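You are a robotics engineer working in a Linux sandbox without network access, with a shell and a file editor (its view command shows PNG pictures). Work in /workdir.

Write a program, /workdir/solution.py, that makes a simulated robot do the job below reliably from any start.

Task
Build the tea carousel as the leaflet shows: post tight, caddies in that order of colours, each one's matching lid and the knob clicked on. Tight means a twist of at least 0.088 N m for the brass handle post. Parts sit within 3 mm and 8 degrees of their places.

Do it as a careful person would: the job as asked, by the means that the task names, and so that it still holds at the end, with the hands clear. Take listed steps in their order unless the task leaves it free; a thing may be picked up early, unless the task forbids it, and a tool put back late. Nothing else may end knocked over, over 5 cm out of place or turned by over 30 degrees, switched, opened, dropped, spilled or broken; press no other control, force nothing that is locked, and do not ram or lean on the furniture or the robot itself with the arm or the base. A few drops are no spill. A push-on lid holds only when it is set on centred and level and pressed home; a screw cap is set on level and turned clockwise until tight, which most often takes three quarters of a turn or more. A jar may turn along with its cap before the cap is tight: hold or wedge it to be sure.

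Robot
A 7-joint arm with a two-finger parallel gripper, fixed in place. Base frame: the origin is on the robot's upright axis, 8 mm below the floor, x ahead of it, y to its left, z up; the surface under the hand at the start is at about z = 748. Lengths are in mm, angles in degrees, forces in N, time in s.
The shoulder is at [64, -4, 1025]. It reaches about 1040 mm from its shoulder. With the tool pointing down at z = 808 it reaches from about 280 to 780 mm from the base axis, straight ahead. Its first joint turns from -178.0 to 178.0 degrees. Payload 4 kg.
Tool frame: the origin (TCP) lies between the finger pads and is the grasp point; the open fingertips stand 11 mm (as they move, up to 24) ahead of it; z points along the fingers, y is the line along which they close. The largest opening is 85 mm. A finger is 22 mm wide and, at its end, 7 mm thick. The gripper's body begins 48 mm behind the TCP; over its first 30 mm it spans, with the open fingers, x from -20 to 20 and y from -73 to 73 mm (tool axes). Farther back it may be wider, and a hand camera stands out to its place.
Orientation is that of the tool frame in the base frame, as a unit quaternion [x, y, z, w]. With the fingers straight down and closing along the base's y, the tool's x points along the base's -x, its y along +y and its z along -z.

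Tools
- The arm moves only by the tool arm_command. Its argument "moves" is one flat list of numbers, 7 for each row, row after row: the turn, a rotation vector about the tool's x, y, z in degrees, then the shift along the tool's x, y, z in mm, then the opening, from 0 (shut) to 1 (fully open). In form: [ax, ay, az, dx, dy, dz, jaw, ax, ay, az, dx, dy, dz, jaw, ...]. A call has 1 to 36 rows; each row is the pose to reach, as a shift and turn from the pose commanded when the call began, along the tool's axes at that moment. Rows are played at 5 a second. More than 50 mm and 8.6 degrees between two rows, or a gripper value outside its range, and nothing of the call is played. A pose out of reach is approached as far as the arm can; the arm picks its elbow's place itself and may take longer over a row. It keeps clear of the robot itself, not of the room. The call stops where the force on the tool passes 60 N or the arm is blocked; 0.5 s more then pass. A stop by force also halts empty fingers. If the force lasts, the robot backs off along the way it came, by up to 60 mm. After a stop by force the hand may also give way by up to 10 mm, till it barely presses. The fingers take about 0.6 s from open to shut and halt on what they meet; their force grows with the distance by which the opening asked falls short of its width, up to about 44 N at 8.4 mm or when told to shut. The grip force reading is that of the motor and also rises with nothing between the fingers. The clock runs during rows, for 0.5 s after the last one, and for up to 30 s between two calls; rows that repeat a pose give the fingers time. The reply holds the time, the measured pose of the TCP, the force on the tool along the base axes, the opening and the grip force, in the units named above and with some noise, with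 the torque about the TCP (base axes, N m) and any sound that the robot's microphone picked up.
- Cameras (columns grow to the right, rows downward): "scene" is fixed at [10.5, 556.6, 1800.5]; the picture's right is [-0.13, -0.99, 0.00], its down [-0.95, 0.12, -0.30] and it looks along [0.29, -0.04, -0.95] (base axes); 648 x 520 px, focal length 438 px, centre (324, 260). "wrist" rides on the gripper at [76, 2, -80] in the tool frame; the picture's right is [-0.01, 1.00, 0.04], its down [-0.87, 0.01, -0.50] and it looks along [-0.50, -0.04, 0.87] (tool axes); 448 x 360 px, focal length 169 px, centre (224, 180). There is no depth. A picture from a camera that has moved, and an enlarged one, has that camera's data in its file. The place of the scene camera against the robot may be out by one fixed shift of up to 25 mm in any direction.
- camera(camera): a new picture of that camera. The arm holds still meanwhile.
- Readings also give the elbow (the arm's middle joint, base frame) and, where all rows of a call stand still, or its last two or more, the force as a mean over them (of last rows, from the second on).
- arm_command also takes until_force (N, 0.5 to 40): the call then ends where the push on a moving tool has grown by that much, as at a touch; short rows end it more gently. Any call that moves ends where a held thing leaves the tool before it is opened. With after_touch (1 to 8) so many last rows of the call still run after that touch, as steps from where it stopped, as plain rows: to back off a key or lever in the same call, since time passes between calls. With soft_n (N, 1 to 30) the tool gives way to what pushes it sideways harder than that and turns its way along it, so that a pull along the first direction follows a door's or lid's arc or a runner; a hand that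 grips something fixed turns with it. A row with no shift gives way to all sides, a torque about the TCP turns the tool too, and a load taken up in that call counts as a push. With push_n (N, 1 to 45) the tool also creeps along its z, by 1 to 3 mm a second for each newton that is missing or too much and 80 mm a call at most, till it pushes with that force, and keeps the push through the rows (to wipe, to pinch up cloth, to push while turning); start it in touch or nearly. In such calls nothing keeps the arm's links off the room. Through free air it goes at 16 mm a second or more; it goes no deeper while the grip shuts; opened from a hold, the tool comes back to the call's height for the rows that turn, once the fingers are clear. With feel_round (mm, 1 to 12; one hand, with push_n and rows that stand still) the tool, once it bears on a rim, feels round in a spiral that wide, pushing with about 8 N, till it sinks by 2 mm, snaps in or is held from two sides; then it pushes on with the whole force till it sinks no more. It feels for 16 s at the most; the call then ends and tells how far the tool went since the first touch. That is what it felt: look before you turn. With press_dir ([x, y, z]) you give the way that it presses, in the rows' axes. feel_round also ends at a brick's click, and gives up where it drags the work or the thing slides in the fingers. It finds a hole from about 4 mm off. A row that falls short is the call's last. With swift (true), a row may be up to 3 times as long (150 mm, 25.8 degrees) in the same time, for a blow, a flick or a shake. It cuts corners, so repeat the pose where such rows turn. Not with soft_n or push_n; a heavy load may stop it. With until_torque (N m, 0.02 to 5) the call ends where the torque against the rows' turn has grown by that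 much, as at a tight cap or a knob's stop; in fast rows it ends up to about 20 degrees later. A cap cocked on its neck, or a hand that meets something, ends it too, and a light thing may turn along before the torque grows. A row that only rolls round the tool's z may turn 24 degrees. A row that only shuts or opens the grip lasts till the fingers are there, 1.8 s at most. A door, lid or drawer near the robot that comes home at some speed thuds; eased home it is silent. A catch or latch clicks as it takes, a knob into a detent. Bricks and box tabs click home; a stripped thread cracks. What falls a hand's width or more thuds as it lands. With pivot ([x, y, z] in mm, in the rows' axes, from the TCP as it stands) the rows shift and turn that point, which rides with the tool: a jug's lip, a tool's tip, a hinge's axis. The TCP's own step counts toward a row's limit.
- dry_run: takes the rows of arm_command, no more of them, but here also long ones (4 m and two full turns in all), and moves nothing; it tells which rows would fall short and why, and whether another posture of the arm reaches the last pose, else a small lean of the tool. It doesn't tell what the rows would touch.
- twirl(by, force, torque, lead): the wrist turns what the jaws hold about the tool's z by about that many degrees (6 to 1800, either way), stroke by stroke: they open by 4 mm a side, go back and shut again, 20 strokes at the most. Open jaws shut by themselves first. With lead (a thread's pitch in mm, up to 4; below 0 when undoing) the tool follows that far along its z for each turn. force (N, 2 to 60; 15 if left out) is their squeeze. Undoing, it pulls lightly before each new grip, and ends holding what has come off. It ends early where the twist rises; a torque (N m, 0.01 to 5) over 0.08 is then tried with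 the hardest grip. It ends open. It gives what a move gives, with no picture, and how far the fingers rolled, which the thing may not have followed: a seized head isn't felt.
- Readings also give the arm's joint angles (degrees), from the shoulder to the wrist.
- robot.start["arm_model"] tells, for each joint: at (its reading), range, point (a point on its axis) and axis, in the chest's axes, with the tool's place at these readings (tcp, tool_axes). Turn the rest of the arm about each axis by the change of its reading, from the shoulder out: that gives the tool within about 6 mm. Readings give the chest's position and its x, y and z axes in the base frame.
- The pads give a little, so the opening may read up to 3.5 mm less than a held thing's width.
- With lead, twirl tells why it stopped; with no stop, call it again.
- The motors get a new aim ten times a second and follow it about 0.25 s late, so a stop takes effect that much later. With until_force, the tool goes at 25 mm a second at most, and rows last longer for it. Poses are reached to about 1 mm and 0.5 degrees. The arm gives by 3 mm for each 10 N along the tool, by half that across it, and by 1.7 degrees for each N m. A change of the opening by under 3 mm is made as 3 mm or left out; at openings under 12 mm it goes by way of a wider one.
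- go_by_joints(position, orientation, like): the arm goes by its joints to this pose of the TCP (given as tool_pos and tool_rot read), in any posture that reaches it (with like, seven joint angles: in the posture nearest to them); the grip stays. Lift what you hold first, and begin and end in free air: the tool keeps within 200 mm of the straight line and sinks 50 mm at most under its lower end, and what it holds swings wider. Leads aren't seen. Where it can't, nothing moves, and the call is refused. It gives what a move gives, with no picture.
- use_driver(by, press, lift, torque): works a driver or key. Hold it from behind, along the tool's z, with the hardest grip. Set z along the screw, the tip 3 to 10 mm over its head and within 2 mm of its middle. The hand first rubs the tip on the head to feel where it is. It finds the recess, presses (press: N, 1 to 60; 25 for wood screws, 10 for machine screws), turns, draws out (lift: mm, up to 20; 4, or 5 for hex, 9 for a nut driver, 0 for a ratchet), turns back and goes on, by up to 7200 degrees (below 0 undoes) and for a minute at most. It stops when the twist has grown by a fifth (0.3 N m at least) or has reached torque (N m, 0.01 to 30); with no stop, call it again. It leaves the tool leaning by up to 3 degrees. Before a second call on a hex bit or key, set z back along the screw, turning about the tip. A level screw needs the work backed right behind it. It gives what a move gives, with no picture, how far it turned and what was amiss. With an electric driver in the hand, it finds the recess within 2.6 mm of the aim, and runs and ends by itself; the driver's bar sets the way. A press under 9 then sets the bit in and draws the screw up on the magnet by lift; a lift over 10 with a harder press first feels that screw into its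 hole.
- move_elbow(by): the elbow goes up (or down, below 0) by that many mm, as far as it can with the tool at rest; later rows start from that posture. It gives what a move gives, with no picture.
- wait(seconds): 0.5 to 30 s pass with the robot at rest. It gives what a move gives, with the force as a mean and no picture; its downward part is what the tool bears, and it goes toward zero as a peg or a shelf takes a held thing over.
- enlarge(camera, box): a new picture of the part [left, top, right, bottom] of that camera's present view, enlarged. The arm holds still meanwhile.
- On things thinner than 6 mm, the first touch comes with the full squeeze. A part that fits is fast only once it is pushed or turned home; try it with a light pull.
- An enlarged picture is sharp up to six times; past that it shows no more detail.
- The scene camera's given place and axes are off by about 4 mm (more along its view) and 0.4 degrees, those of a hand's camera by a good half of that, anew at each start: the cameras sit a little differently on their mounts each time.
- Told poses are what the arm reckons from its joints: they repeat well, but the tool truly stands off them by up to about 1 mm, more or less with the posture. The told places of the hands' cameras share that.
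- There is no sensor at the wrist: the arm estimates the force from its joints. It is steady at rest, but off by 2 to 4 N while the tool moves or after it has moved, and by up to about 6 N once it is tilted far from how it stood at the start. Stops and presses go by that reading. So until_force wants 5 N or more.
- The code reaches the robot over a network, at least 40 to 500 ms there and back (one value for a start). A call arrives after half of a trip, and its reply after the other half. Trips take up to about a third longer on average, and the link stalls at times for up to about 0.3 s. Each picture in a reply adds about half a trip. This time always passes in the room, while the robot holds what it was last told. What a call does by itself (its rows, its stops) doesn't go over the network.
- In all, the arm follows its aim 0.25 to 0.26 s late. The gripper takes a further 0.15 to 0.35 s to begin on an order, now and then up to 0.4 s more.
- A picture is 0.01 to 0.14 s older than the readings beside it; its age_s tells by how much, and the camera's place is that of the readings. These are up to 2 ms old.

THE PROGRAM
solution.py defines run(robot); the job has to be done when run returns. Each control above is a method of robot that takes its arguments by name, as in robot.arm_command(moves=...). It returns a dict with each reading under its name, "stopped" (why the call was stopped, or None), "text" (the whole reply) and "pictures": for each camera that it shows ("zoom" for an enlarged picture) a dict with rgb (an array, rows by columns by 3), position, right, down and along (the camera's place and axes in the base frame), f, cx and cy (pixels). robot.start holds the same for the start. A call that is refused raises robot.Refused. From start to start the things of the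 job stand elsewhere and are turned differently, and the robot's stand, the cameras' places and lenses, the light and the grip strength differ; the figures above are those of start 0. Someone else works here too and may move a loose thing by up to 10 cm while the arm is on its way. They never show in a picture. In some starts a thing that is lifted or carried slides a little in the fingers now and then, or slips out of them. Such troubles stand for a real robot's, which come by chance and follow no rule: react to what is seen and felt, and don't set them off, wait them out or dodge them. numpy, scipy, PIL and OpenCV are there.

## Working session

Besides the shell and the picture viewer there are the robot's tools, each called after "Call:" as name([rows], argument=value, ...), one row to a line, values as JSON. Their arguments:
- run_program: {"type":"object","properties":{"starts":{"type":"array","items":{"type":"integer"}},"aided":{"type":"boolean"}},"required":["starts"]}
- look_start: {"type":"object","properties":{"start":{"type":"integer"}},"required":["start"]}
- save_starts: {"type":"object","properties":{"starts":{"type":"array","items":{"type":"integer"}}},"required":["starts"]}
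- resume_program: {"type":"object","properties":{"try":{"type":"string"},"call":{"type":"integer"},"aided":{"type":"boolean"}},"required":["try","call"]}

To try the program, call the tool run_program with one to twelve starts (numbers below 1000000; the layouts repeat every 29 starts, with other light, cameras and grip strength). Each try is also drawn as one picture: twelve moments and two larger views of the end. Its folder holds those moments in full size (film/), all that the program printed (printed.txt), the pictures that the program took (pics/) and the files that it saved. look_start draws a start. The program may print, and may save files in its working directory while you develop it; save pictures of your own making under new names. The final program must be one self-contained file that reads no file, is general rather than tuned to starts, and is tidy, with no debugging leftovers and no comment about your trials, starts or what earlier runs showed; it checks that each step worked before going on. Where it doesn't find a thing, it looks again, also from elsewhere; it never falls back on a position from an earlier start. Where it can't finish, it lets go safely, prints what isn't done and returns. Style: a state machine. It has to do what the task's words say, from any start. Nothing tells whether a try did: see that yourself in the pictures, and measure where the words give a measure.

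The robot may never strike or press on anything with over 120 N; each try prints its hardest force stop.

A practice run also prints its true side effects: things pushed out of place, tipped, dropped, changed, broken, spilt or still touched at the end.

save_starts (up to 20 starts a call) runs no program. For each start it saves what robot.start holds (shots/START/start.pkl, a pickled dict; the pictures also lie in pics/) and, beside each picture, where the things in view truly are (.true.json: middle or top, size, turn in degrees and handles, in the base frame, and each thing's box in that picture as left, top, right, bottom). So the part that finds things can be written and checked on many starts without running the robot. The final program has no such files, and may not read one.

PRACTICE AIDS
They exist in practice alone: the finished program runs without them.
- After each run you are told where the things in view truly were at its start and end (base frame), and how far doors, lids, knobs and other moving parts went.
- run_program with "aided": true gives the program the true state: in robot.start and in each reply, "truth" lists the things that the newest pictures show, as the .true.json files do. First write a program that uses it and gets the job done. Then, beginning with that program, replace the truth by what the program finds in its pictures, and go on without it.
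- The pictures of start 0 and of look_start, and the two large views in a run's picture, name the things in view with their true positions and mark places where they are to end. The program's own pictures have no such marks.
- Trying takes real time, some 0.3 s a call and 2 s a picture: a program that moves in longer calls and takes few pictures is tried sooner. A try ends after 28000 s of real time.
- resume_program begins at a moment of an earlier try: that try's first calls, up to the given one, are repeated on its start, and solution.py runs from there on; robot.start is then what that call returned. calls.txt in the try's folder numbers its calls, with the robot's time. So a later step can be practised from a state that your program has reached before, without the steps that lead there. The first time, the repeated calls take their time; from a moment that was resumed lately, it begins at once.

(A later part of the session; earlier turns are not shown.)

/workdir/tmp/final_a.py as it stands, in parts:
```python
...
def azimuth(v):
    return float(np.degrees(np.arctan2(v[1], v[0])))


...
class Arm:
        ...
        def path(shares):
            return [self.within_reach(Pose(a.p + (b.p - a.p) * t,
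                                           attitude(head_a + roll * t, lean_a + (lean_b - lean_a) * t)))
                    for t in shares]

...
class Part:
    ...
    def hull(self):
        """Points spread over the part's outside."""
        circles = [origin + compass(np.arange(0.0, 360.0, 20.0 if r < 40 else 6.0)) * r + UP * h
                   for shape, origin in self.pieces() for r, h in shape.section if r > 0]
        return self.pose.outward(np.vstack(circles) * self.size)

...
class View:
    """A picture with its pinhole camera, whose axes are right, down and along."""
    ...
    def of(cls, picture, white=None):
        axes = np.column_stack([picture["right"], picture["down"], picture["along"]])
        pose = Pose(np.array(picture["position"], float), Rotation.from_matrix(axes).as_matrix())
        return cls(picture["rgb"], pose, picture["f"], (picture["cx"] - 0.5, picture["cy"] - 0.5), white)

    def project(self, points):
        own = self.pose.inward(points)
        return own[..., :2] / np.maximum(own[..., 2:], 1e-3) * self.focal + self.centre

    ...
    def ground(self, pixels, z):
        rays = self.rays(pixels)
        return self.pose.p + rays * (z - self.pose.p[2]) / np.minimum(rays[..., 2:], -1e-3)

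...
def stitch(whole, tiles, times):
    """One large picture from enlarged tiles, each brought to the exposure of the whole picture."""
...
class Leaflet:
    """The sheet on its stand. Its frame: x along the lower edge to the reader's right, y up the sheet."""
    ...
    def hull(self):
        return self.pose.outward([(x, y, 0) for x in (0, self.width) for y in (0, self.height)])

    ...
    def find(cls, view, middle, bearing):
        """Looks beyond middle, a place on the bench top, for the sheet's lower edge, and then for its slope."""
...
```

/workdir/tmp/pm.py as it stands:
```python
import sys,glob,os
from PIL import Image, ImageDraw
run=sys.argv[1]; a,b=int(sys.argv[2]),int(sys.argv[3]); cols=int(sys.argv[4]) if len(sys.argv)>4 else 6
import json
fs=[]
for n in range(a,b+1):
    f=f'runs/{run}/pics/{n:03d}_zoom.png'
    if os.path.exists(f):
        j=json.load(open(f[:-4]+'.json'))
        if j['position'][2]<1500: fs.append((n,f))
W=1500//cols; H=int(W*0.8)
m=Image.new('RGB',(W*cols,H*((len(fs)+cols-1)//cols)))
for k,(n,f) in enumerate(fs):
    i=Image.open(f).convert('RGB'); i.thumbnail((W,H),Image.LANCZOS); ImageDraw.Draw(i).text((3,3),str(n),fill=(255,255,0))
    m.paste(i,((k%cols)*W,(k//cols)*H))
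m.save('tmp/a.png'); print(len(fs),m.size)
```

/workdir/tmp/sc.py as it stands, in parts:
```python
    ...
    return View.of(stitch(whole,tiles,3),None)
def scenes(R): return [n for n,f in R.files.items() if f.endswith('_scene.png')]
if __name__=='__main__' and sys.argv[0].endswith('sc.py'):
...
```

View /workdir/tmp/a.png

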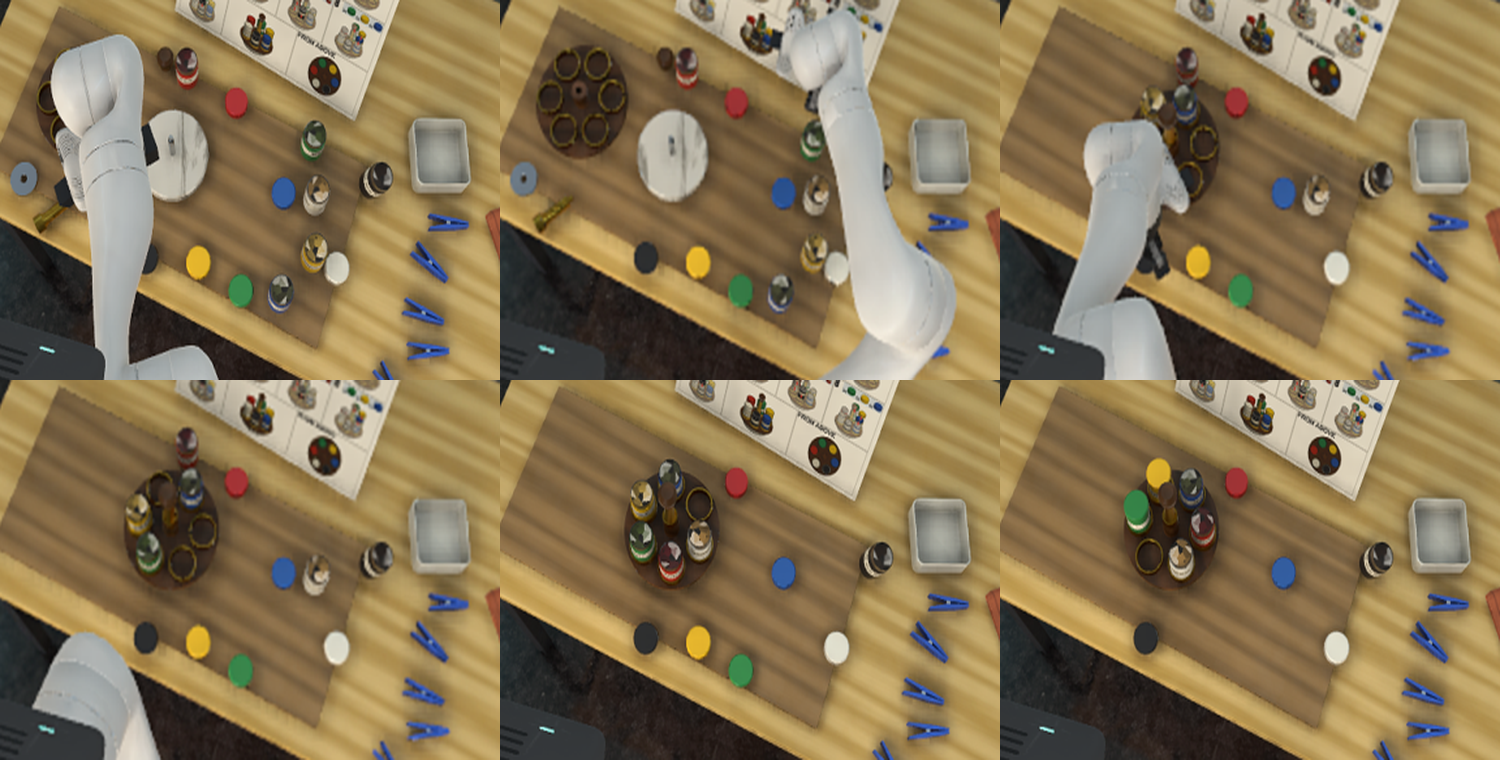

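```bash
cd /workdir && cat src/d_zfind.py src/e_eye.py; sed -n 1,110p src/c_shapes.py
```

```text
# ---------------------------------------------------------------- finding parts in a picture

def tint(colours):
    """Lightness and two hues, scaled so that 1 is a usual difference between pictures of one paint."""
    return np.log(np.asarray(colours) + 0.06) @ np.array([[1.1, 6.0, 3.0], [1.4, -6.0, 3.0], [0.6, 0.0, -6.0]])


def mismatch(colours, paints):
    """How far colours are from the nearest of these paints, be it lit or shaded."""
    tints, miss = tint(colours), np.inf
    for paint, light in product(np.reshape(list(paints), (-1, 3)), LIGHTS):
        model = tint(paint * light)
        richer = unit(model * [0, 1, 1]) * (length(model[1:]) > 3)
        miss = np.minimum(miss, np.sum((tints - model) ** 2, -1) - 0.85 * np.maximum((tints - model) @ richer, 0) ** 2)
    return np.sqrt(miss)


def likeness(colours, paints):
    """How well (0 to 1) colours pass for one of these paints."""
    return np.exp(-mismatch(colours, paints) ** 2 / 4.0)


def grid(middle, reach, step):
    """Level places round middle, as rows (y) by columns (x)."""
    x, y = np.meshgrid(*[np.arange(-reach, reach + step / 2, step)] * 2)
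    return middle + np.dstack([x, y, np.zeros_like(x)])


def silhouettes(view, things, places):
    """Which places of a grid lie within the outlines of these things, as the view shows them."""
    mask = np.zeros(places.shape[:2], np.uint8)
    corner, step = places[0, 0], places[0, 1, 0] - places[0, 0, 0]
    for thing in things:
        cells = (view.ground(view.project(thing.hull()), corner[2]) - corner)[:, :2] / step
        if np.abs(cells).max() < 5000:
            cv2.fillConvexPoly(mask, cv2.convexHull(np.round(cells).astype(np.int32)), 1)
    return mask > 0


def postures(part, tilts):
    """The part at the origin in each way that it may rest at these tilts."""
    if part.kind == "turntable":
        return [part.at(Pose(np.zeros(3), turn(UP * yaw))) for yaw in np.arange(0.0, 60.0, 5.0)]
    counts = [max(1, round((60 if part.kind == "post" else 30) * np.sin(np.radians(tilt)))) for tilt in tilts]
    return [part.resting(turn(hinge * tilt) @ UP, np.zeros(3))
            for tilt, count in zip(tilts, counts) for hinge in compass(np.arange(count) * 360.0 / count)]


def overlap(a, b):
    """Whether two loose parts could not both be where they are said to be."""
    for one, other in ((a, b), (b, a)):
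        x, y, z = one.pose.inward(other.middle + 0.6 * (other.hull() - other.middle)).T
        if np.any((np.hypot(x, y) < one.radius) & (z > -4) & (z < one.height + 4)):
            return True
    return False


def painted(part, view, others=()):
    """The part with the colour that it shows best, and how well (0 to 1); no colour where too little of it shows."""
    colours, paints = view.colours(part.skin(view, others)), paints_of(part.kind)
    if len(colours) < 14:
        return replace(part, colour=""), 0.5 if part.kind == "caddy" else 0.0
    shade = np.median(colours, 0)
    colour = min(paints, key=lambda name: mismatch(shade, [paints[name]]))
    return replace(part, colour=colour, shade=tuple(shade)), float(likeness(colours, [paints[colour]]).mean())


def paints_of(kind):
    if kind in ("caddy", "tin"):
        return {colour: (PAINTS[colour], SIDE_PAINTS[colour]) for colour in PAINTS}
    return PAINTS if kind == "lid" else {"": MATERIALS[kind]}


class Search:
    """Tries a part at many places of the bench and tells where the picture's edges and colours agree with it."""

    STEP = 2.0

    def __init__(self, view, middle, reach, screens=()):
        self.view, self.level, self.range = view, middle[2], length(view.pose.p - middle)
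        blur = max(1.0, 1.2 / view.pixel_size(middle))
        self.strokes = cv2.GaussianBlur(view.strokes(), (0, 0), blur) * (blur + 0.3)
        self.places = grid(middle, reach, self.STEP)
        self.open = view.covers(self.places) & (np.linalg.norm(self.places - middle, axis=2) < reach)
        self.open &= ~silhouettes(view, screens, self.places + UP * 15)

    def merit(self, model, wanted):
        """How well the picture's edges follow the model's at each wanted place."""
        merit = np.zeros(wanted.shape)
        side = int(np.clip(3 * self.range / min(model.height, 60), 25, 80) / self.STEP)
        for row, column in product(range(0, len(wanted), side), repeat=2):
            patch = np.s_[row:row + side, column:column + side]
            places = self.places[patch][wanted[patch]]
            if len(places):
                there = model.at(model.pose.shifted(places.mean(0)))
                points, tangents = there.outline(self.view, spacing=max(4.0, model.extent / 6))
                nx, ny = self.view.normals(points, tangents).T
                found = sample(self.strokes, self.view.project(points + (places - places.mean(0))[:, None]))
                along = found[..., 0] @ (nx * nx - ny * ny) + found[..., 1] @ (2 * nx * ny)
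                merit[patch][wanted[patch]] = along / (len(points) + 15)
        return merit

    def coloured(self, model, like):
        """For each place, the share of the model's footprint that has the wanted colour."""
        half = int(model.extent / self.STEP) + 1
        footprint = np.zeros((2 * half + 1, 2 * half + 1), np.float32)
        cells = (0.85 * model.hull()[:, :2] / self.STEP + half + 0.5).astype(np.int32)
        cv2.fillConvexPoly(footprint, cv2.convexHull(cells), 1)
        return cv2.filter2D(like, -1, footprint / footprint.sum())

    def guesses(self, models, paints, known=()):
        """Rough poses in which these models (one part at one tilt) may be seen in one of these named paints."""
        first = models[0]
        tops = self.places + UP * 1.5 * first.middle[2]
        wanted = self.open & ~silhouettes(self.view, known, tops)
        if first.kind == "caddy" and first.tilt < 30:
            like = np.full(wanted.shape, 0.6)
        else:
            like = likeness(self.view.colours(tops), paints.values()) * wanted
        if first.kind == "turntable":
            rim = self.merit(replace(first, kind="plate"), wanted & (self.coloured(first, like) > 0.3))
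            wanted = rim > 0.7 * rim.max()
        best, which = np.zeros(wanted.shape), np.zeros(wanted.shape, int)
        for index, model in enumerate(models):
            share = self.coloured(model, like)
            merit = self.merit(model, wanted & (share > 0.22)) * np.minimum(share + 0.4, 1.0)
            best, which = np.maximum(best, merit), np.where(merit > best, index, which)
        peaks = np.argwhere((best > 0.08) & (best == ndimage.maximum_filter(best, int(first.extent / self.STEP))))
        found = []
        for row, column in sorted(peaks, key=lambda peak: -best[tuple(peak)])[:60]:
            model = models[which[row, column]]
            part = model.at(model.pose.shifted(self.places[row, column]))
            if not any(overlap(part, other) for other in known):
                part, match = painted(part, self.view, known)
                shown = self.view.shows(part.hull()[::5], known).mean()
                unwanted = part.colour not in ("", *paints)
                part.quality = float(best[row, column] * (match / (1 + unwanted) + 0.3) * (shown + 0.2))
                found.append(part)
        return sorted(found, key=lambda part: -part.quality)

class HandCamera:
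    """Close pictures from the wrist camera, with its measured mounting error taken out."""

    def __init__(self, arm):
        self.arm = arm
        self.plain = View.of(arm.robot.camera(camera="wrist")["pictures"]["wrist"])
        self.told = Pose(arm.pose.inward(self.plain.pose.p), arm.pose.R.T @ self.plain.pose.R)
        self.error = np.zeros(6)
        self.white = None
        self.gain = 1.0

    def place(self, tool, error=None):
        error = self.error if error is None else error
        return Pose(tool.outward(self.told.p + error[:3]), tool.R @ turn(error[3:]) @ self.told.R)

    def foresee(self, tool, opening):
        """What the camera would cover from this pose of the tool (a view with no new picture)."""
        view = copy(self.plain)
        view.pose, view.blinds = self.place(tool), (HandShadow(tool, opening, 1.5),)
        return view

    def picture(self, points, margin):
        """A picture enlarged round these points."""
        whole = self.foresee(self.arm.pose, self.arm.width)
        around = np.reshape(points, (-1, 1, 3)) + margin * np.vstack([np.eye(3), -np.eye(3)]) @ whole.pose.R.T
        box = whole.box_round(around.reshape(-1, 3))
        view = View.of(self.arm.robot.enlarge(camera="wrist", box=box)["pictures"]["zoom"], self.white)
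        view.pose, view.blinds, view.gain = whole.pose, whole.blinds, self.gain
        return view

    def calibrate(self, shots):
        """Finds the mounting error and the kit's size from (tool pose, view, fitted part) of one level part at rest.

        Gives the part, and how far the views still disagree.
        """
        matches = []
        for tool, view, part in shots:
            trace = Trace(part, view, (), 1.0, part.middle)
            offsets, weights = trace.pairs(np.zeros(6), 0.2)
            level = (trace.points - part.pose.p) @ turn(swing(part.axis, UP)).T / part.size
            matches.append((tool, copy(view), level, trace.pixels + trace.normals * offsets[:, None], trace.normals,
                            np.sqrt(weights / max(weights.sum(), 1.0)) * trace.pixel))

        def misses(x):
            found = []
            for tool, view, level, pixels, normals, weights in matches:
                view.pose = self.place(tool, x[:6])
                points = x[6:9] + level @ turn([*x[10:], 0]).T * x[9]
                found.append(np.sum((view.project(points) - pixels) * normals, 1) * weights)
            return np.concatenate(found)

        def with_prior(x):
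            return np.concatenate([misses(x) / 0.06, x[:3] / 3.0, x[3:6] / 0.6, [(x[9] - 1) / 0.1], x[10:] / 0.1])

        part = shots[-1][2]
        x = least_squares(with_prior, [*self.error, *part.pose.p, part.size, 0, 0], x_scale="jac").x
        self.error = x[:6]
        return replace(part, pose=Pose(x[6:9], np.eye(3)), size=float(x[9])), length(misses(x)) / np.sqrt(len(shots))


# ---------------------------------------------------------------- shapes of the parts and of the hand

class Lathe:
    """A turned shape, given by its section: corners (radius, height), anticlockwise."""

    CELL, RIM = 0.25, 12.0

    def __init__(self, *section, skin=(), faint=()):
        self.section = np.array(section, float)
        self.skin = skin    # the sides of the section that show the part's own colour
        self.faint = faint  # the corners that make no clear edge in a picture
        self.radius, self.height = self.section.max(0)
        size = (np.array([self.height + 2 * self.RIM, self.radius + self.RIM]) / self.CELL).astype(int)
        solid = np.zeros(size, np.uint8)
        cv2.fillPoly(solid, [np.round((self.section + [0, self.RIM]) / self.CELL).astype(np.int32)], 1)
        depth = np.maximum(ndimage.distance_transform_edt(solid) - 1, 0)
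        self.field = (ndimage.distance_transform_edt(1 - solid) - depth) * self.CELL

    def distance(self, points):
        """The distance of points from the surface, below 0 inside."""
        r, h = np.hypot(points[..., 0], points[..., 1]), points[..., 2]
        near_r = np.minimum(r, self.radius + self.RIM - 1)
        near_h = np.clip(h, 1 - self.RIM, self.height + self.RIM - 1)
        cell = ((near_h + self.RIM) / self.CELL + 0.5).astype(int), (near_r / self.CELL + 0.5).astype(int)
        return self.field[cell] + np.hypot(r - near_r, h - near_h)

    def sides(self):
        return zip(self.section, np.roll(self.section, -1, 0))

    def outline(self, eye, spacing):
        """Points and tangents of the creases and of the silhouette as seen from eye."""
        points, tangents = [], []
        for index, ((r, h), (r2, h2)) in enumerate(self.sides()):
            if r > 0 and index not in self.faint:
                angles = np.linspace(0, 360, int(max(12, 2 * np.pi * r / spacing)), endpoint=False)
                points.append(compass(angles) * r + UP * h)
                tangents.append(compass(angles + 90))
            if h2 - h > 2 and r > 0:
                cosine = (r + (r - r2) / (h2 - h) * (h - eye[2])) / max(np.hypot(*eye[:2]), 1e-6)
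                if abs(cosine) < 1:
                    steps = np.linspace(0.12, 0.88, int(max(2, (h2 - h) / spacing)))[:, None]
                    for out in compass(azimuth(eye) + np.degrees(np.arccos(cosine)) * np.array([1, -1])):
                        run = out * (r2 - r) + UP * (h2 - h)
                        points.append(out * r + UP * h + steps * run)
                        tangents.append(np.tile(unit(run), (len(steps), 1)))
        return np.vstack(points), np.vstack(tangents)

    def surface(self, sides):
        """Points spread over these sides of the section, and the normals there."""
        points, normals = [], []
        out = compass(np.arange(0.0, 360.0, 12.0))
        for index, (a, b) in enumerate(self.sides()):
            if index in sides:
                along = unit(b - a)
                for t in np.linspace(0.2, 0.8, int(np.clip(length(b - a) / 4, 2, 6))):
                    r, h = a + (b - a) * t
                    points.append(out * r + UP * h)
                    normals.append(out * along[1] - UP * along[0])
        return np.vstack(points), np.vstack(normals)


# The kit's proportions. Its size is measured at each start.
SHAPES = {
    "foot": Lathe((0, 0), (70, 0), (70, 15.2), (67, 18), (5.4, 18), (5.15, 73), (3.7, 73.5), (4, 84.5), (3, 86),
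                  (0, 86), skin=(3,), faint=(6, 7)),
    "bearing": Lathe((5.7, 0), (26, 0), (26, 8), (6.95, 8), (5.7, 6.8), skin=(0, 2)),
    "turntable": Lathe((5.4, 0), (92, 0), (92, 8), (15, 8), (15, 44), (5.7, 44), skin=(2,)),
    "ring": Lathe((22.6, 8), (25.7, 8), (25.7, 22), (23.8, 22), (22.6, 20.6), faint=(0, 1)),
    "post": Lathe((5.3, 0), (14, 0), (14, 15), (12, 15), (9, 23), (9, 70), (4, 70), (4, 79), (3, 80), (0, 80),
                  (0, 14.5), (4.3, 14.5), (4.3, 1.1), skin=(1, 4), faint=(4,)),
    "knob": Lathe((5, 0), (13, 0), (13, 10.5), (17, 16), (17, 25), (11, 31), (0, 31), (0, 11), (5, 11),
                  skin=(1, 3, 4, 5)),
    "caddy": Lathe((0, 0), (22, 0), (22.2, 23.7), (22.2, 40), (22, 50), (20.5, 50), (20.5, 60), (19.5, 60),
                   (19.5, 54), (0, 54), skin=(0, 1, 3), faint=(8,)),
    "lid": Lathe((21, 0), (23, 0), (23, 13.5), (21, 15.5), (0, 15.5), (0, 11), (21, 11), skin=(1, 3, 5)),
    "tin": Lathe((0, 0), (22, 0), (22.2, 23.7), (22.2, 40), (22, 50), (23, 50), (23, 63.5), (21, 65.5), (0, 65.5),
                 skin=(0, 1, 3, 5, 7), faint=(4,)),  # a caddy with its lid clicked on
}
SHAPES["plate"] = SHAPES["turntable"]  # the turntable without its rings
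RING_CIRCLE = 62.0

# Colours of faces turned up, as shares of the marble's white; LIGHTS is what other faces keep of them.
PAINTS = {"red": (0.86, 0.35, 0.37), "yellow": (1.10, 0.97, 0.39), "green": (0.33, 0.69, 0.47),
          "blue": (0.31, 0.50, 0.87), "white": (1.10, 1.12, 1.14), "black": (0.30, 0.31, 0.33)}
SIDE_PAINTS = {"red": (0.78, 0.29, 0.24), "yellow": (0.98, 0.78, 0.24), "green": (0.35, 0.53, 0.33),
               "blue": (0.33, 0.42, 0.68), "white": (1.00, 1.00, 0.96), "black": (0.29, 0.26, 0.20)}
MATERIALS = {"foot": (1.0, 1.0, 1.0), "bearing": (0.60, 0.73, 0.84), "turntable": (0.39, 0.30, 0.25),
             "post": (0.63, 0.55, 0.20), "knob": (0.39, 0.30, 0.25)}
LIGHTS = np.array([(1.15, 1.15, 1.15), (0.95, 0.95, 0.95), (0.75, 0.75, 0.75), (0.82, 0.77, 0.72), (0.65, 0.57, 0.50),
                   (0.55, 0.53, 0.50)])


@dataclass(eq=False)
class Part:
    """One part of the kit. Its frame has its origin in the middle of its underside and z along its axis."""
    kind: str
    pose: Pose
    size: float
    colour: str = ""
    quality: float = 0.0  # how well a picture bears out this pose, from 0 to 1
    outline_seen: float = 0.0  # the length of the edges on which that rests
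    shade: tuple = None  # its colour as that picture shows it

    @property
    def name(self):
        return f"{self.colour} {self.kind}".strip()

    @property
    def shape(self):
        return SHAPES[self.kind]
```

```bash
cd /workdir && cat > tmp/at.py <<'E'
import sys,glob,os,json,numpy as np
from PIL import Image, ImageDraw
run=sys.argv[1]; P=np.array([float(v) for v in sys.argv[2].split(',')]); cols=6
fs=[]
for f in glob.glob(f'runs/{run}/pics/*_zoom.png'):
    j=json.load(open(f[:-4]+'.json')); n=int(os.path.basename(f).split('_')[0])
    if j['position'][2]>1500: continue
    d=P-j['position']; z=d@j['along']; u=d@j['right']/z*j['f']+j['cx']; v=d@j['down']/z*j['f']+j['cy']
    w,h=Image.open(f).size
    if z>0 and abs(u-w/2)<w*.25 and abs(v-h/2)<h*.3: fs.append((n,f))
fs.sort(); fs=fs[:36]
W=1500//cols; H=int(W*0.8)
m=Image.new('RGB',(W*cols,H*max(1,(len(fs)+cols-1)//cols)))
for k,(n,f) in enumerate(fs):
    i=Image.open(f).convert('RGB'); i.thumbnail((W,H),Image.LANCZOS); ImageDraw.Draw(i).text((3,3),str(n),fill=(255,255,0))
    m.paste(i,((k%cols)*W,(k//cols)*H))
m.save('tmp/a.png'); print([n for n,f in fs])
E
python3 tmp/at.py 038_start17 457,422,771
```

```text
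[35, 56, 62, 245]
```

View /workdir/tmp/a.png

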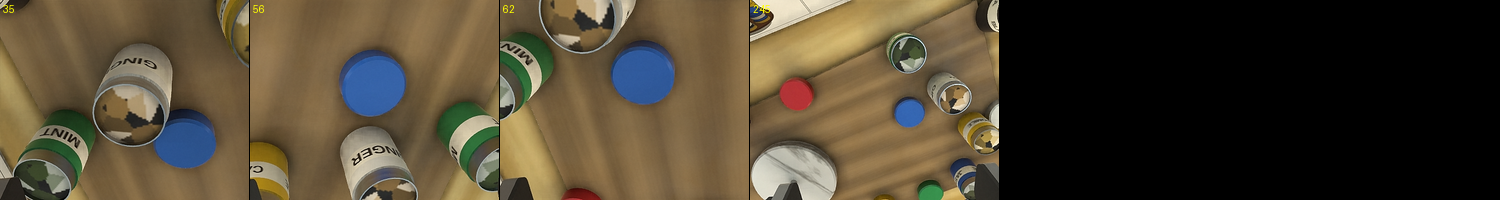

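```bash
cd /workdir && python3 tmp/pm.py 038_start17 26 150 8
```

```text
43 (1496, 894)
```

View /workdir/tmp/a.png

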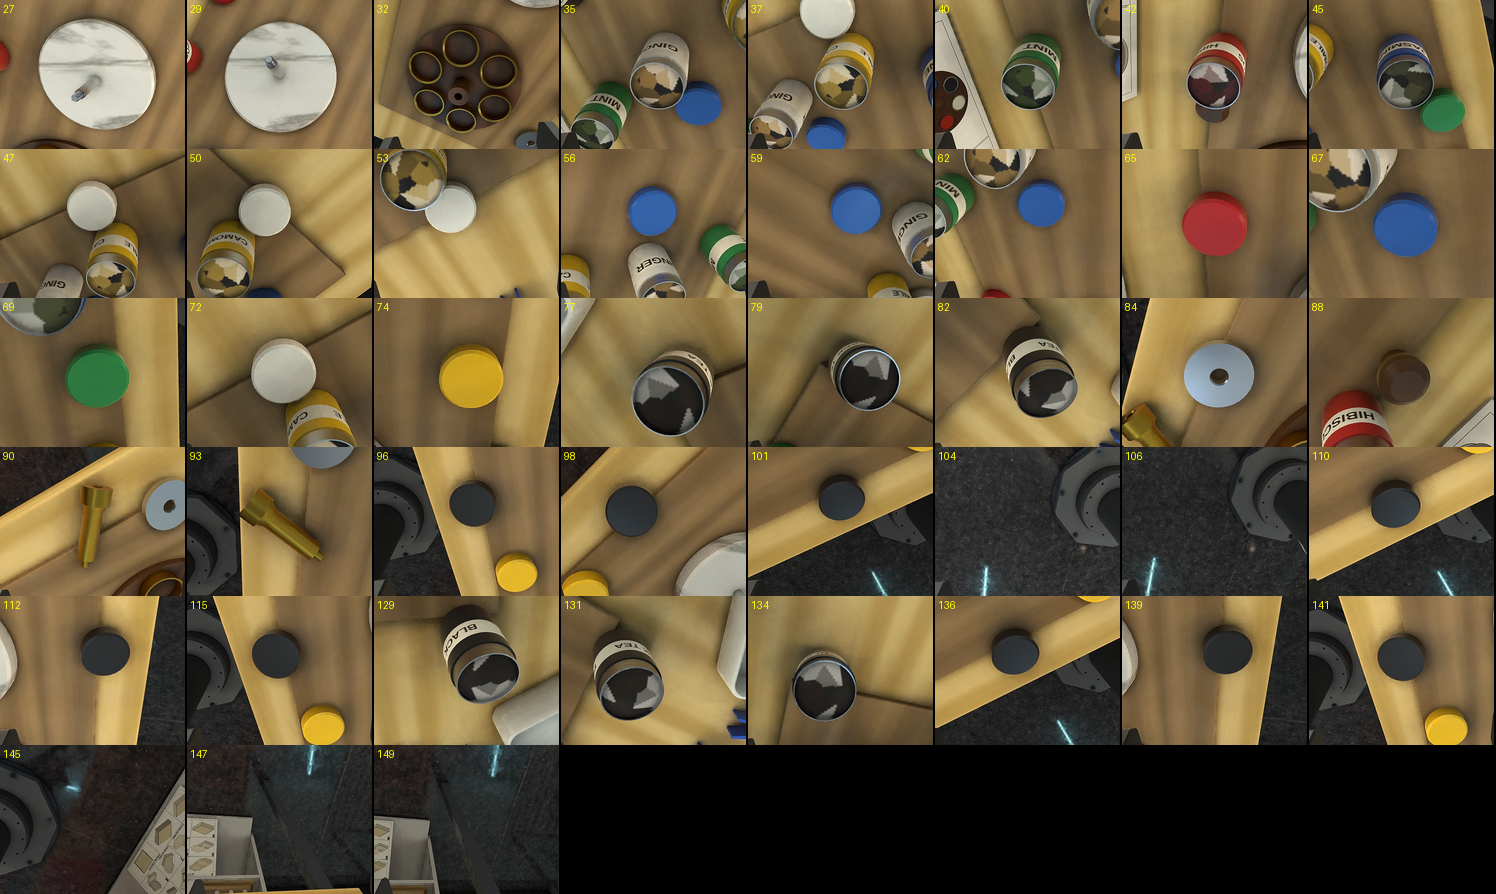

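```bash
cd /workdir; python3 tmp/pm.py 038_start17 1269 1300 5; grep -c enlarge runs/038_start17/calls.txt; grep -c camera runs/038_start17/calls.txt; ls runs/038_start17/pics/*.png | wc -l; sed -n 1,40p runs/038_start17/calls.txt | tr '\n' ';'
```

```text
6 (1500, 480)
492
12
506
1 0.1 s camera;2 5.5 s arm_command;3 5.7 s camera;4 6.0 s enlarge;5 6.2 s enlarge;6 6.4 s enlarge;7 6.7 s enlarge;8 6.9 s enlarge;9 7.1 s enlarge;10 7.3 s enlarge;11 7.6 s enlarge;12 7.8 s enlarge;13 10.4 s arm_command;14 42.9 s arm_command;15 43.1 s enlarge;16 47.1 s arm_command;17 47.3 s enlarge;18 51.9 s arm_command;19 52.1 s enlarge;20 55.1 s arm_command;21 55.3 s enlarge;22 60.0 s arm_command;23 60.2 s enlarge;24 63.1 s arm_command;25 63.3 s enlarge;26 70.4 s arm_command;27 70.6 s enlarge;28 77.0 s arm_command;29 77.1 s enlarge;30 80.0 s arm_command;31 80.1 s enlarge;32 83.2 s arm_command;33 83.4 s enlarge;34 87.1 s arm_command;35 87.3 s enlarge;36 91.4 s arm_command;37 91.5 s enlarge;38 94.4 s arm_command;39 94.5 s enlarge;40 101.9 s arm_command;
```

View /workdir/tmp/a.png

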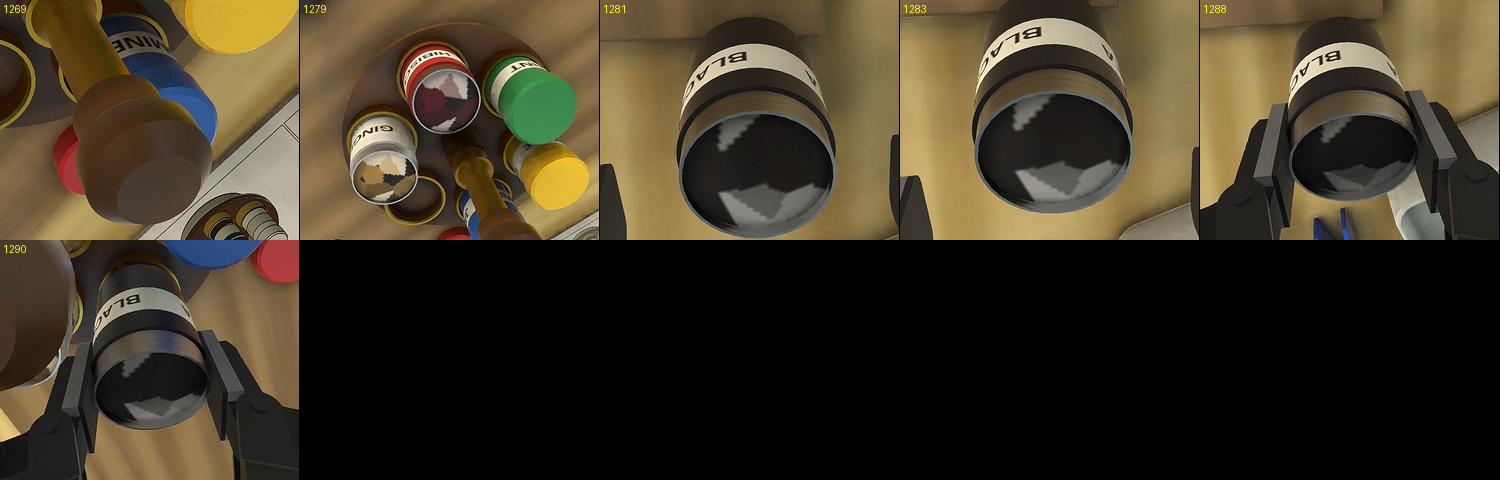

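```bash
cd /workdir && cat > tmp/endcheck.py <<'E'
"""leaflet's FROM ABOVE panel (scene tiles) beside the last wrist view of the carousel"""
import sys,glob,os,json,numpy as np,importlib.util
from PIL import Image, ImageDraw
spec=importlib.util.spec_from_file_location('S','tmp/final_a.py'); S=importlib.util.module_from_spec(spec); sys.modules['S']=S; spec.loader.exec_module(S)
def pic(f):
    j=json.load(open(f[:-4]+'.json')); j['rgb']=np.array(Image.open(f).convert('RGB')); return j
runs=sys.argv[1:]; m=Image.new('RGB',(1560,300*((len(runs)+1)//2)))
for k,r in enumerate(runs):
    fs=sorted(glob.glob(f'runs/{r}/pics/*.png'),key=lambda f:int(os.path.basename(f).split('_')[0]))
    i=[n for n,f in enumerate(fs) if f.endswith('scene.png') and not f.endswith('000_scene.png')][0]
    big=S.stitch(pic(fs[i]),[pic(f) for f in fs[i+1:i+10]],3)['rgb']
    import cv2
    g=np.uint8(np.clip(big,0,255)); hsv=cv2.cvtColor(g,cv2.COLOR_RGB2HSV)
    v=S.View.of(dict(pic(fs[i]),rgb=big,f=pic(fs[i])['f']*3,cx=pic(fs[i])['cx']*3,cy=pic(fs[i])['cy']*3))
    mid=v.ground(v.centre,740); L=S.Leaflet.find(v,mid,S.azimuth(mid-[60,0,0]))
    px=v.project(L.hull()); lo,hi=px.min(0),px.max(0)
    a=Image.fromarray(g).crop((*lo.astype(int),*hi.astype(int))); a.thumbnail((410,300),Image.LANCZOS)
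    wide=[f for f in fs if f.endswith('zoom.png') and json.load(open(f[:-4]+'.json'))['f']<330 and json.load(open(f[:-4]+'.json'))['position'][2]<1500]
    last=[f for f in fs if f.endswith('zoom.png')][-14:]
    b=Image.open(min(last[::-1],key=lambda f:round(json.load(open(f[:-4]+'.json'))['f']/250))).convert('RGB'); b.thumbnail((370,300),Image.LANCZOS)
    x,y=(k%2)*780,(k//2)*300; m.paste(a,(x,y)); m.paste(b,(x+410,y)); ImageDraw.Draw(m).text((x+3,y+3),r,fill=(255,0,0))
    print(r,open(f'runs/{r}/printed.txt').readline().strip())
m.save('tmp/a.png')
E
export OMP_NUM_THREADS=1; python3 tmp/endcheck.py 038_start16 038_start18 038_start19 038_start20 038_start21 038_start22 038_start23 038_start24 038_start25
```

```text
038_start16 Colours, clockwise from above: blue, yellow, green, black, white, red
038_start18 Colours, clockwise from above: green, yellow, red, black, white, blue
038_start19 Colours, clockwise from above: red, yellow, blue, black, white, green
038_start20 Colours, clockwise from above: red, yellow, green, black, white, blue
038_start21 Colours, clockwise from above: blue, yellow, green, black, white, red
038_start22 Colours, clockwise from above: blue, yellow, green, black, white, red
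038_start23 Colours, clockwise from above: blue, yellow, green, black, white, red
038_start24 Colours, clockwise from above: green, yellow, blue, black, white, red
038_start25 Colours, clockwise from above: green, yellow, blue, black, white, red
```

View /workdir/tmp/a.png

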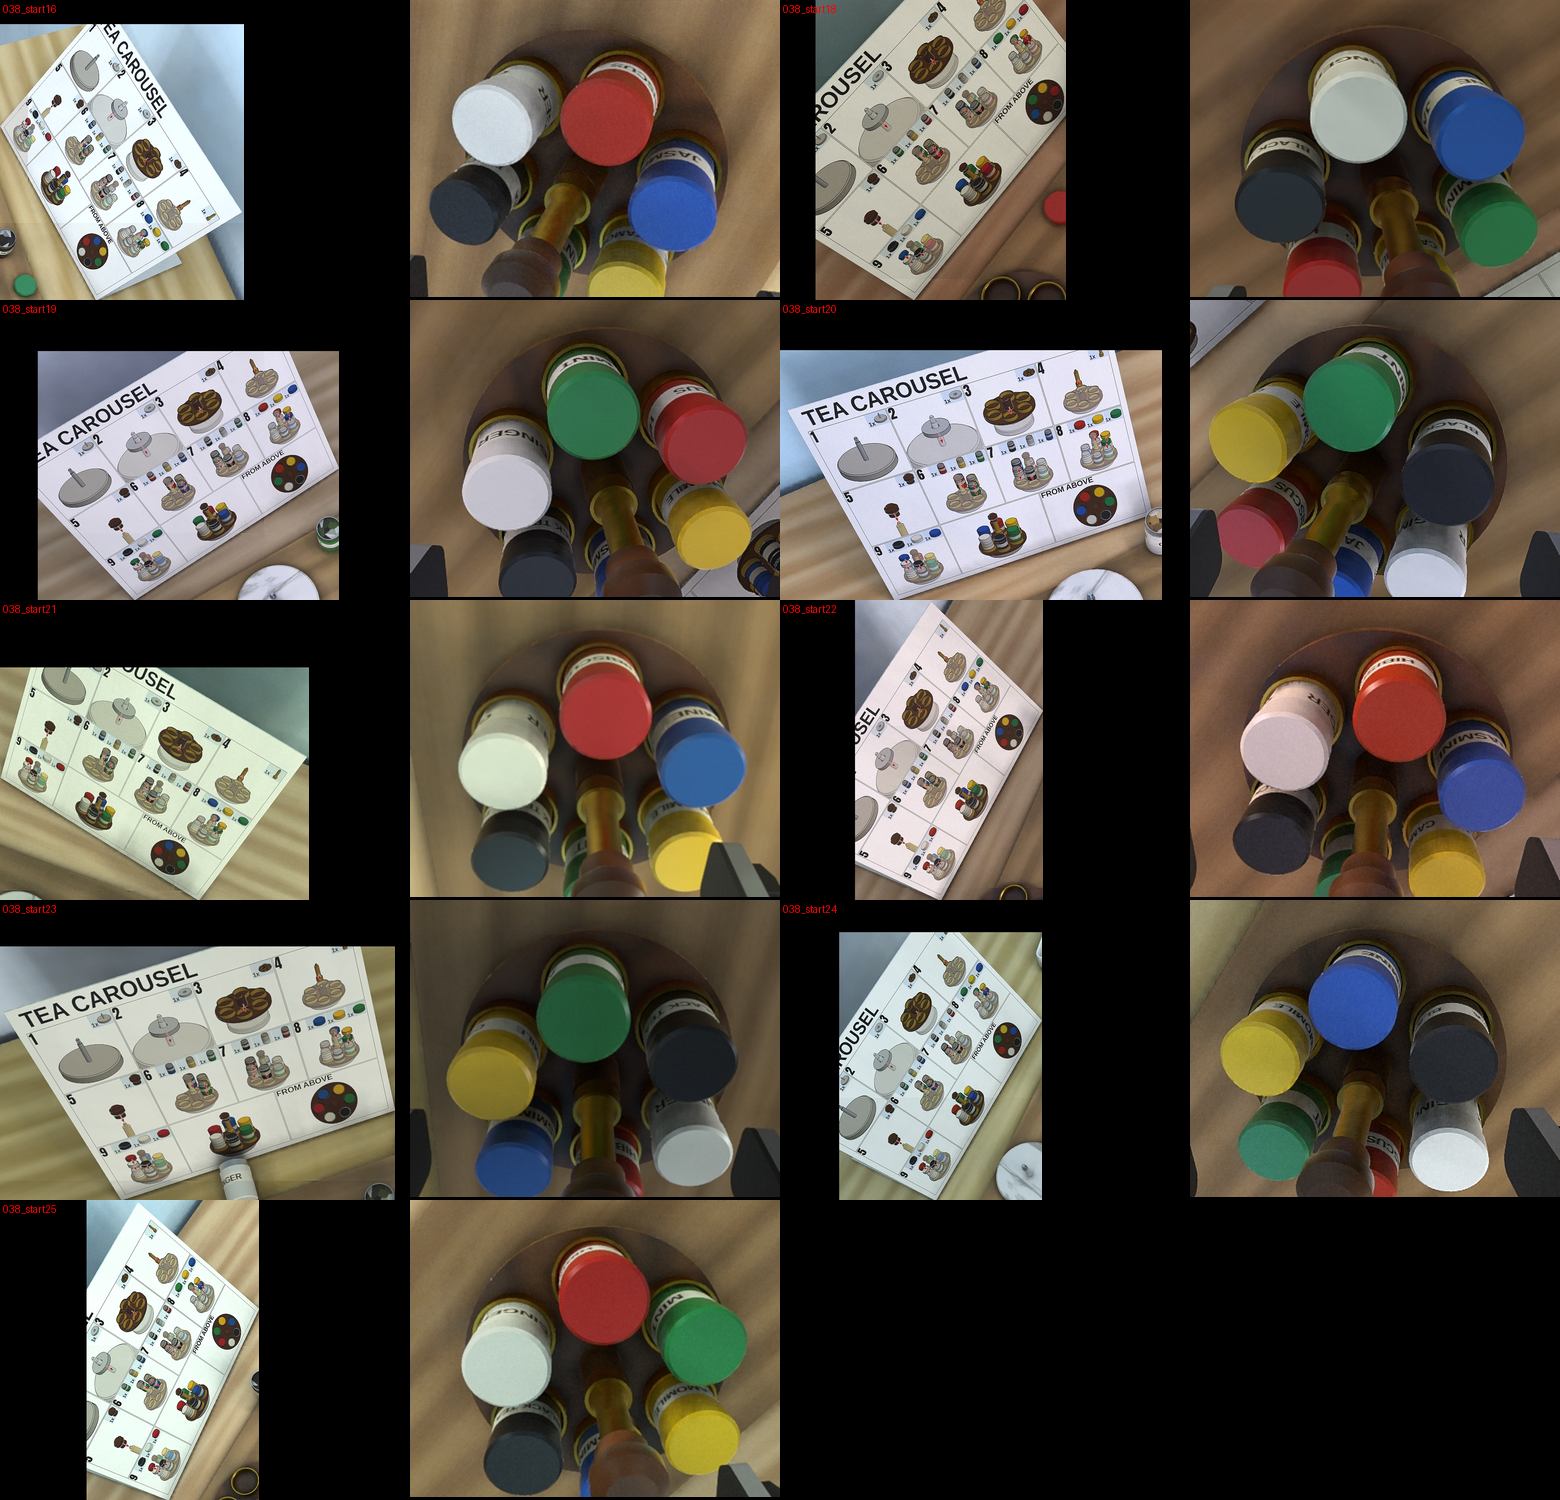

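```bash
cd /workdir && cp -r src tmp/src_038 && cat tmp/dump.py tmp/ed.py; sed -n 110,200p src/c_shapes.py
```

```text
exec(open('/workdir/tmp/lib.py').read())
np.set_printoptions(linewidth=200,suppress=True)
def P_(t): return t and Part(t[0],Pose(t[1],t[2]),t[3],t[4],t[5])
class Run:
    def __init__(s,name):
        s.d=d=f'/workdir/runs/{name}'; s.meta=json.load(open(d+'/meta.json')); s.dump=pickle.load(open(d+'/dump.pkl','rb'))
        fs=[f for f in sorted(glob.glob(d+'/pics/*.png'),key=lambda f:int(os.path.basename(f).split('_')[0])) if not os.path.basename(f).startswith('000')]
        s.files=dict(zip(map(int,s.meta),fs[-len(s.meta):]))
        p=s.pic(1); e=s.eye=HandCamera.__new__(HandCamera); e.plain=View.of(p); tool=p['tool']; e.told=Pose(tool.inward(e.plain.pose.p),tool.R.T@e.plain.pose.R)
        e.error=s.dump[0]['error'] if s.dump else np.zeros(6); e.white=s.dump[0]['white'] if s.dump else None
    def pic(s,n):
        m=s.meta[str(n)]; p=load_pic(s.files[n]); p.update(tool=Pose(np.array(m['pos']),Rotation.from_quat(m['rot']).as_matrix()),w=m['w'],truth={t['name']:t for t in m['truth'] or []}); return p
    def view(s,n):
        p=s.pic(n); v=View.of(p,s.eye.white); v.pose=s.eye.place(p['tool']); v.blinds=(HandShadow(p['tool'],p['w'],1.5),); v.tool=p['tool']; v.truth=p['truth']; v.n=n; return v
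    def lookout(s,r):
        L=Lookout.__new__(Lookout); L.bench=Bench(); L.bench.level=r['level']; L.eye=s.eye
        for t in r['bench']: L.bench.add(P_(t))
        return L
    def show(s,ns,cols,k=1,kind=None,lines=True):
        ims=[]
        for n in ns:
            v=s.view(n); ps=[P_(r['res'] or r['guess']) for r in s.dump if r['n']==n and kind in(None,r['guess'][0])]
            im=draw(v,ps if lines else [],ps,k,spacing=2); cv2.putText(im,str(n),(4,16),0,.6,(0,255,0),2); ims.append(im)
        montage(ims,cols,'a.png')
if __name__=='__main__' and sys.argv[0].endswith('dump.py'):
    Run(sys.argv[1]).show([int(a) for a in sys.argv[3:]],abs(int(sys.argv[2])),lines=int(sys.argv[2])>0)
def sub(path, old, new):
    path='/workdir/'+path
    s=open(path).read(); assert s.count(old)==1,(path,old,s.count(old)); open(path,'w').write(s.replace(old,new))
def between(path, start, end, new):
    path='/workdir/'+path
    s=open(path).read(); assert s.count(start)==1,(path,start,s.count(start)); a=s.index(start); b=s.index(end,a+1) if end else len(s)
    open(path,'w').write(s[:a]+new+s[b:])
        return SHAPES[self.kind]

    @property
    def axis(self):
        return self.pose.R[:, 2]

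    @property
    def tilt(self):
        return angle_between(self.axis, UP)

    @property
    def radius(self):
        return self.shape.radius * self.size

    @property
    def height(self):
        return self.shape.height * self.size

    @property
    def extent(self):
        return float(np.hypot(self.radius, self.height / 2))

    @property
    def middle(self):
        return self.on_axis(self.shape.height / 2)

    @property
    def top(self):
        return self.on_axis(self.shape.height)

    @property
    def lowest(self):
        r, h = self.shape.section.T * self.size
        return float(self.pose.p[2] + np.min(h * self.axis[2] - r * np.hypot(*self.axis[:2])))

    def on_axis(self, height):
        return self.pose.p + self.axis * height * self.size

    def hull(self):
        """Points spread over the part's outside."""
        circles = [origin + compass(np.arange(0.0, 360.0, 20.0 if r < 40 else 6.0)) * r + UP * h
                   for shape, origin in self.pieces() for r, h in shape.section if r > 0]
        return self.pose.outward(np.vstack(circles) * self.size)

    def at(self, pose):
        return replace(self, pose=pose)

    def flipped(self):
        return self.at(self.pose.turned(across(self.axis)[0] * 180, self.middle))

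    def resting(self, axis, place):
        """The part with this axis, its middle over place and its lowest point at place's height."""
        part = self.at(Pose(np.zeros(3), turn(swing(self.axis, axis)) @ self.pose.R))
        return part.at(part.pose.shifted(place - flat(part.middle) - UP * part.lowest))

    def pieces(self):
        """The turned shapes that make up the part, each with its origin in the part's unscaled frame."""
        yield self.shape, np.zeros(3)
        if self.kind == "turntable":
            for out in compass(np.arange(6) * 60.0):
                yield SHAPES["ring"], out * RING_CIRCLE

    def distance(self, points):
        own = self.pose.inward(points) / self.size
        return np.min([shape.distance(own - origin) for shape, origin in self.pieces()], 0) * self.size

    def hides(self, points, eye):
        """Which points lie behind this part as seen from eye."""
        ways = unit(eye - points)
        nearest = np.sum((self.middle - points) * ways, 1)
        miss = np.linalg.norm(points + ways * np.maximum(nearest, 0)[:, None] - self.middle, axis=1)
        hidden = np.zeros(len(points), bool)
        live = np.flatnonzero(miss < self.extent + 1)
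        gone = np.maximum(nearest - self.extent, 0.8)
        for step in range(40):
            if not len(live):
                break
            gap = self.distance(points[live] + ways[live] * gone[live, None])
            hidden[live[gap < -0.3]] = True
            gone[live] += np.maximum(gap + 0.6, 0.6 + 0.15 * step)
            live = live[(gap >= -0.3) & (gone[live] < nearest[live] + self.extent)]
        return hidden

    def outline(self, view, others=(), spacing=2.0):
        """Points and tangents of the edges that this view shows."""
        eye = self.pose.inward(view.pose.p) / self.size
        found = [(origin, *shape.outline(eye - origin, spacing)) for shape, origin in self.pieces()]
        points = self.pose.outward(np.vstack([origin + p for origin, p, _ in found]) * self.size)
        tangents = np.vstack([t for _, _, t in found]) @ self.pose.R.T
        seen = np.abs(np.sum(unit(points - view.pose.p) * tangents, 1)) < 0.97
        seen[seen] = view.shows(points[seen], (self, *others))
```

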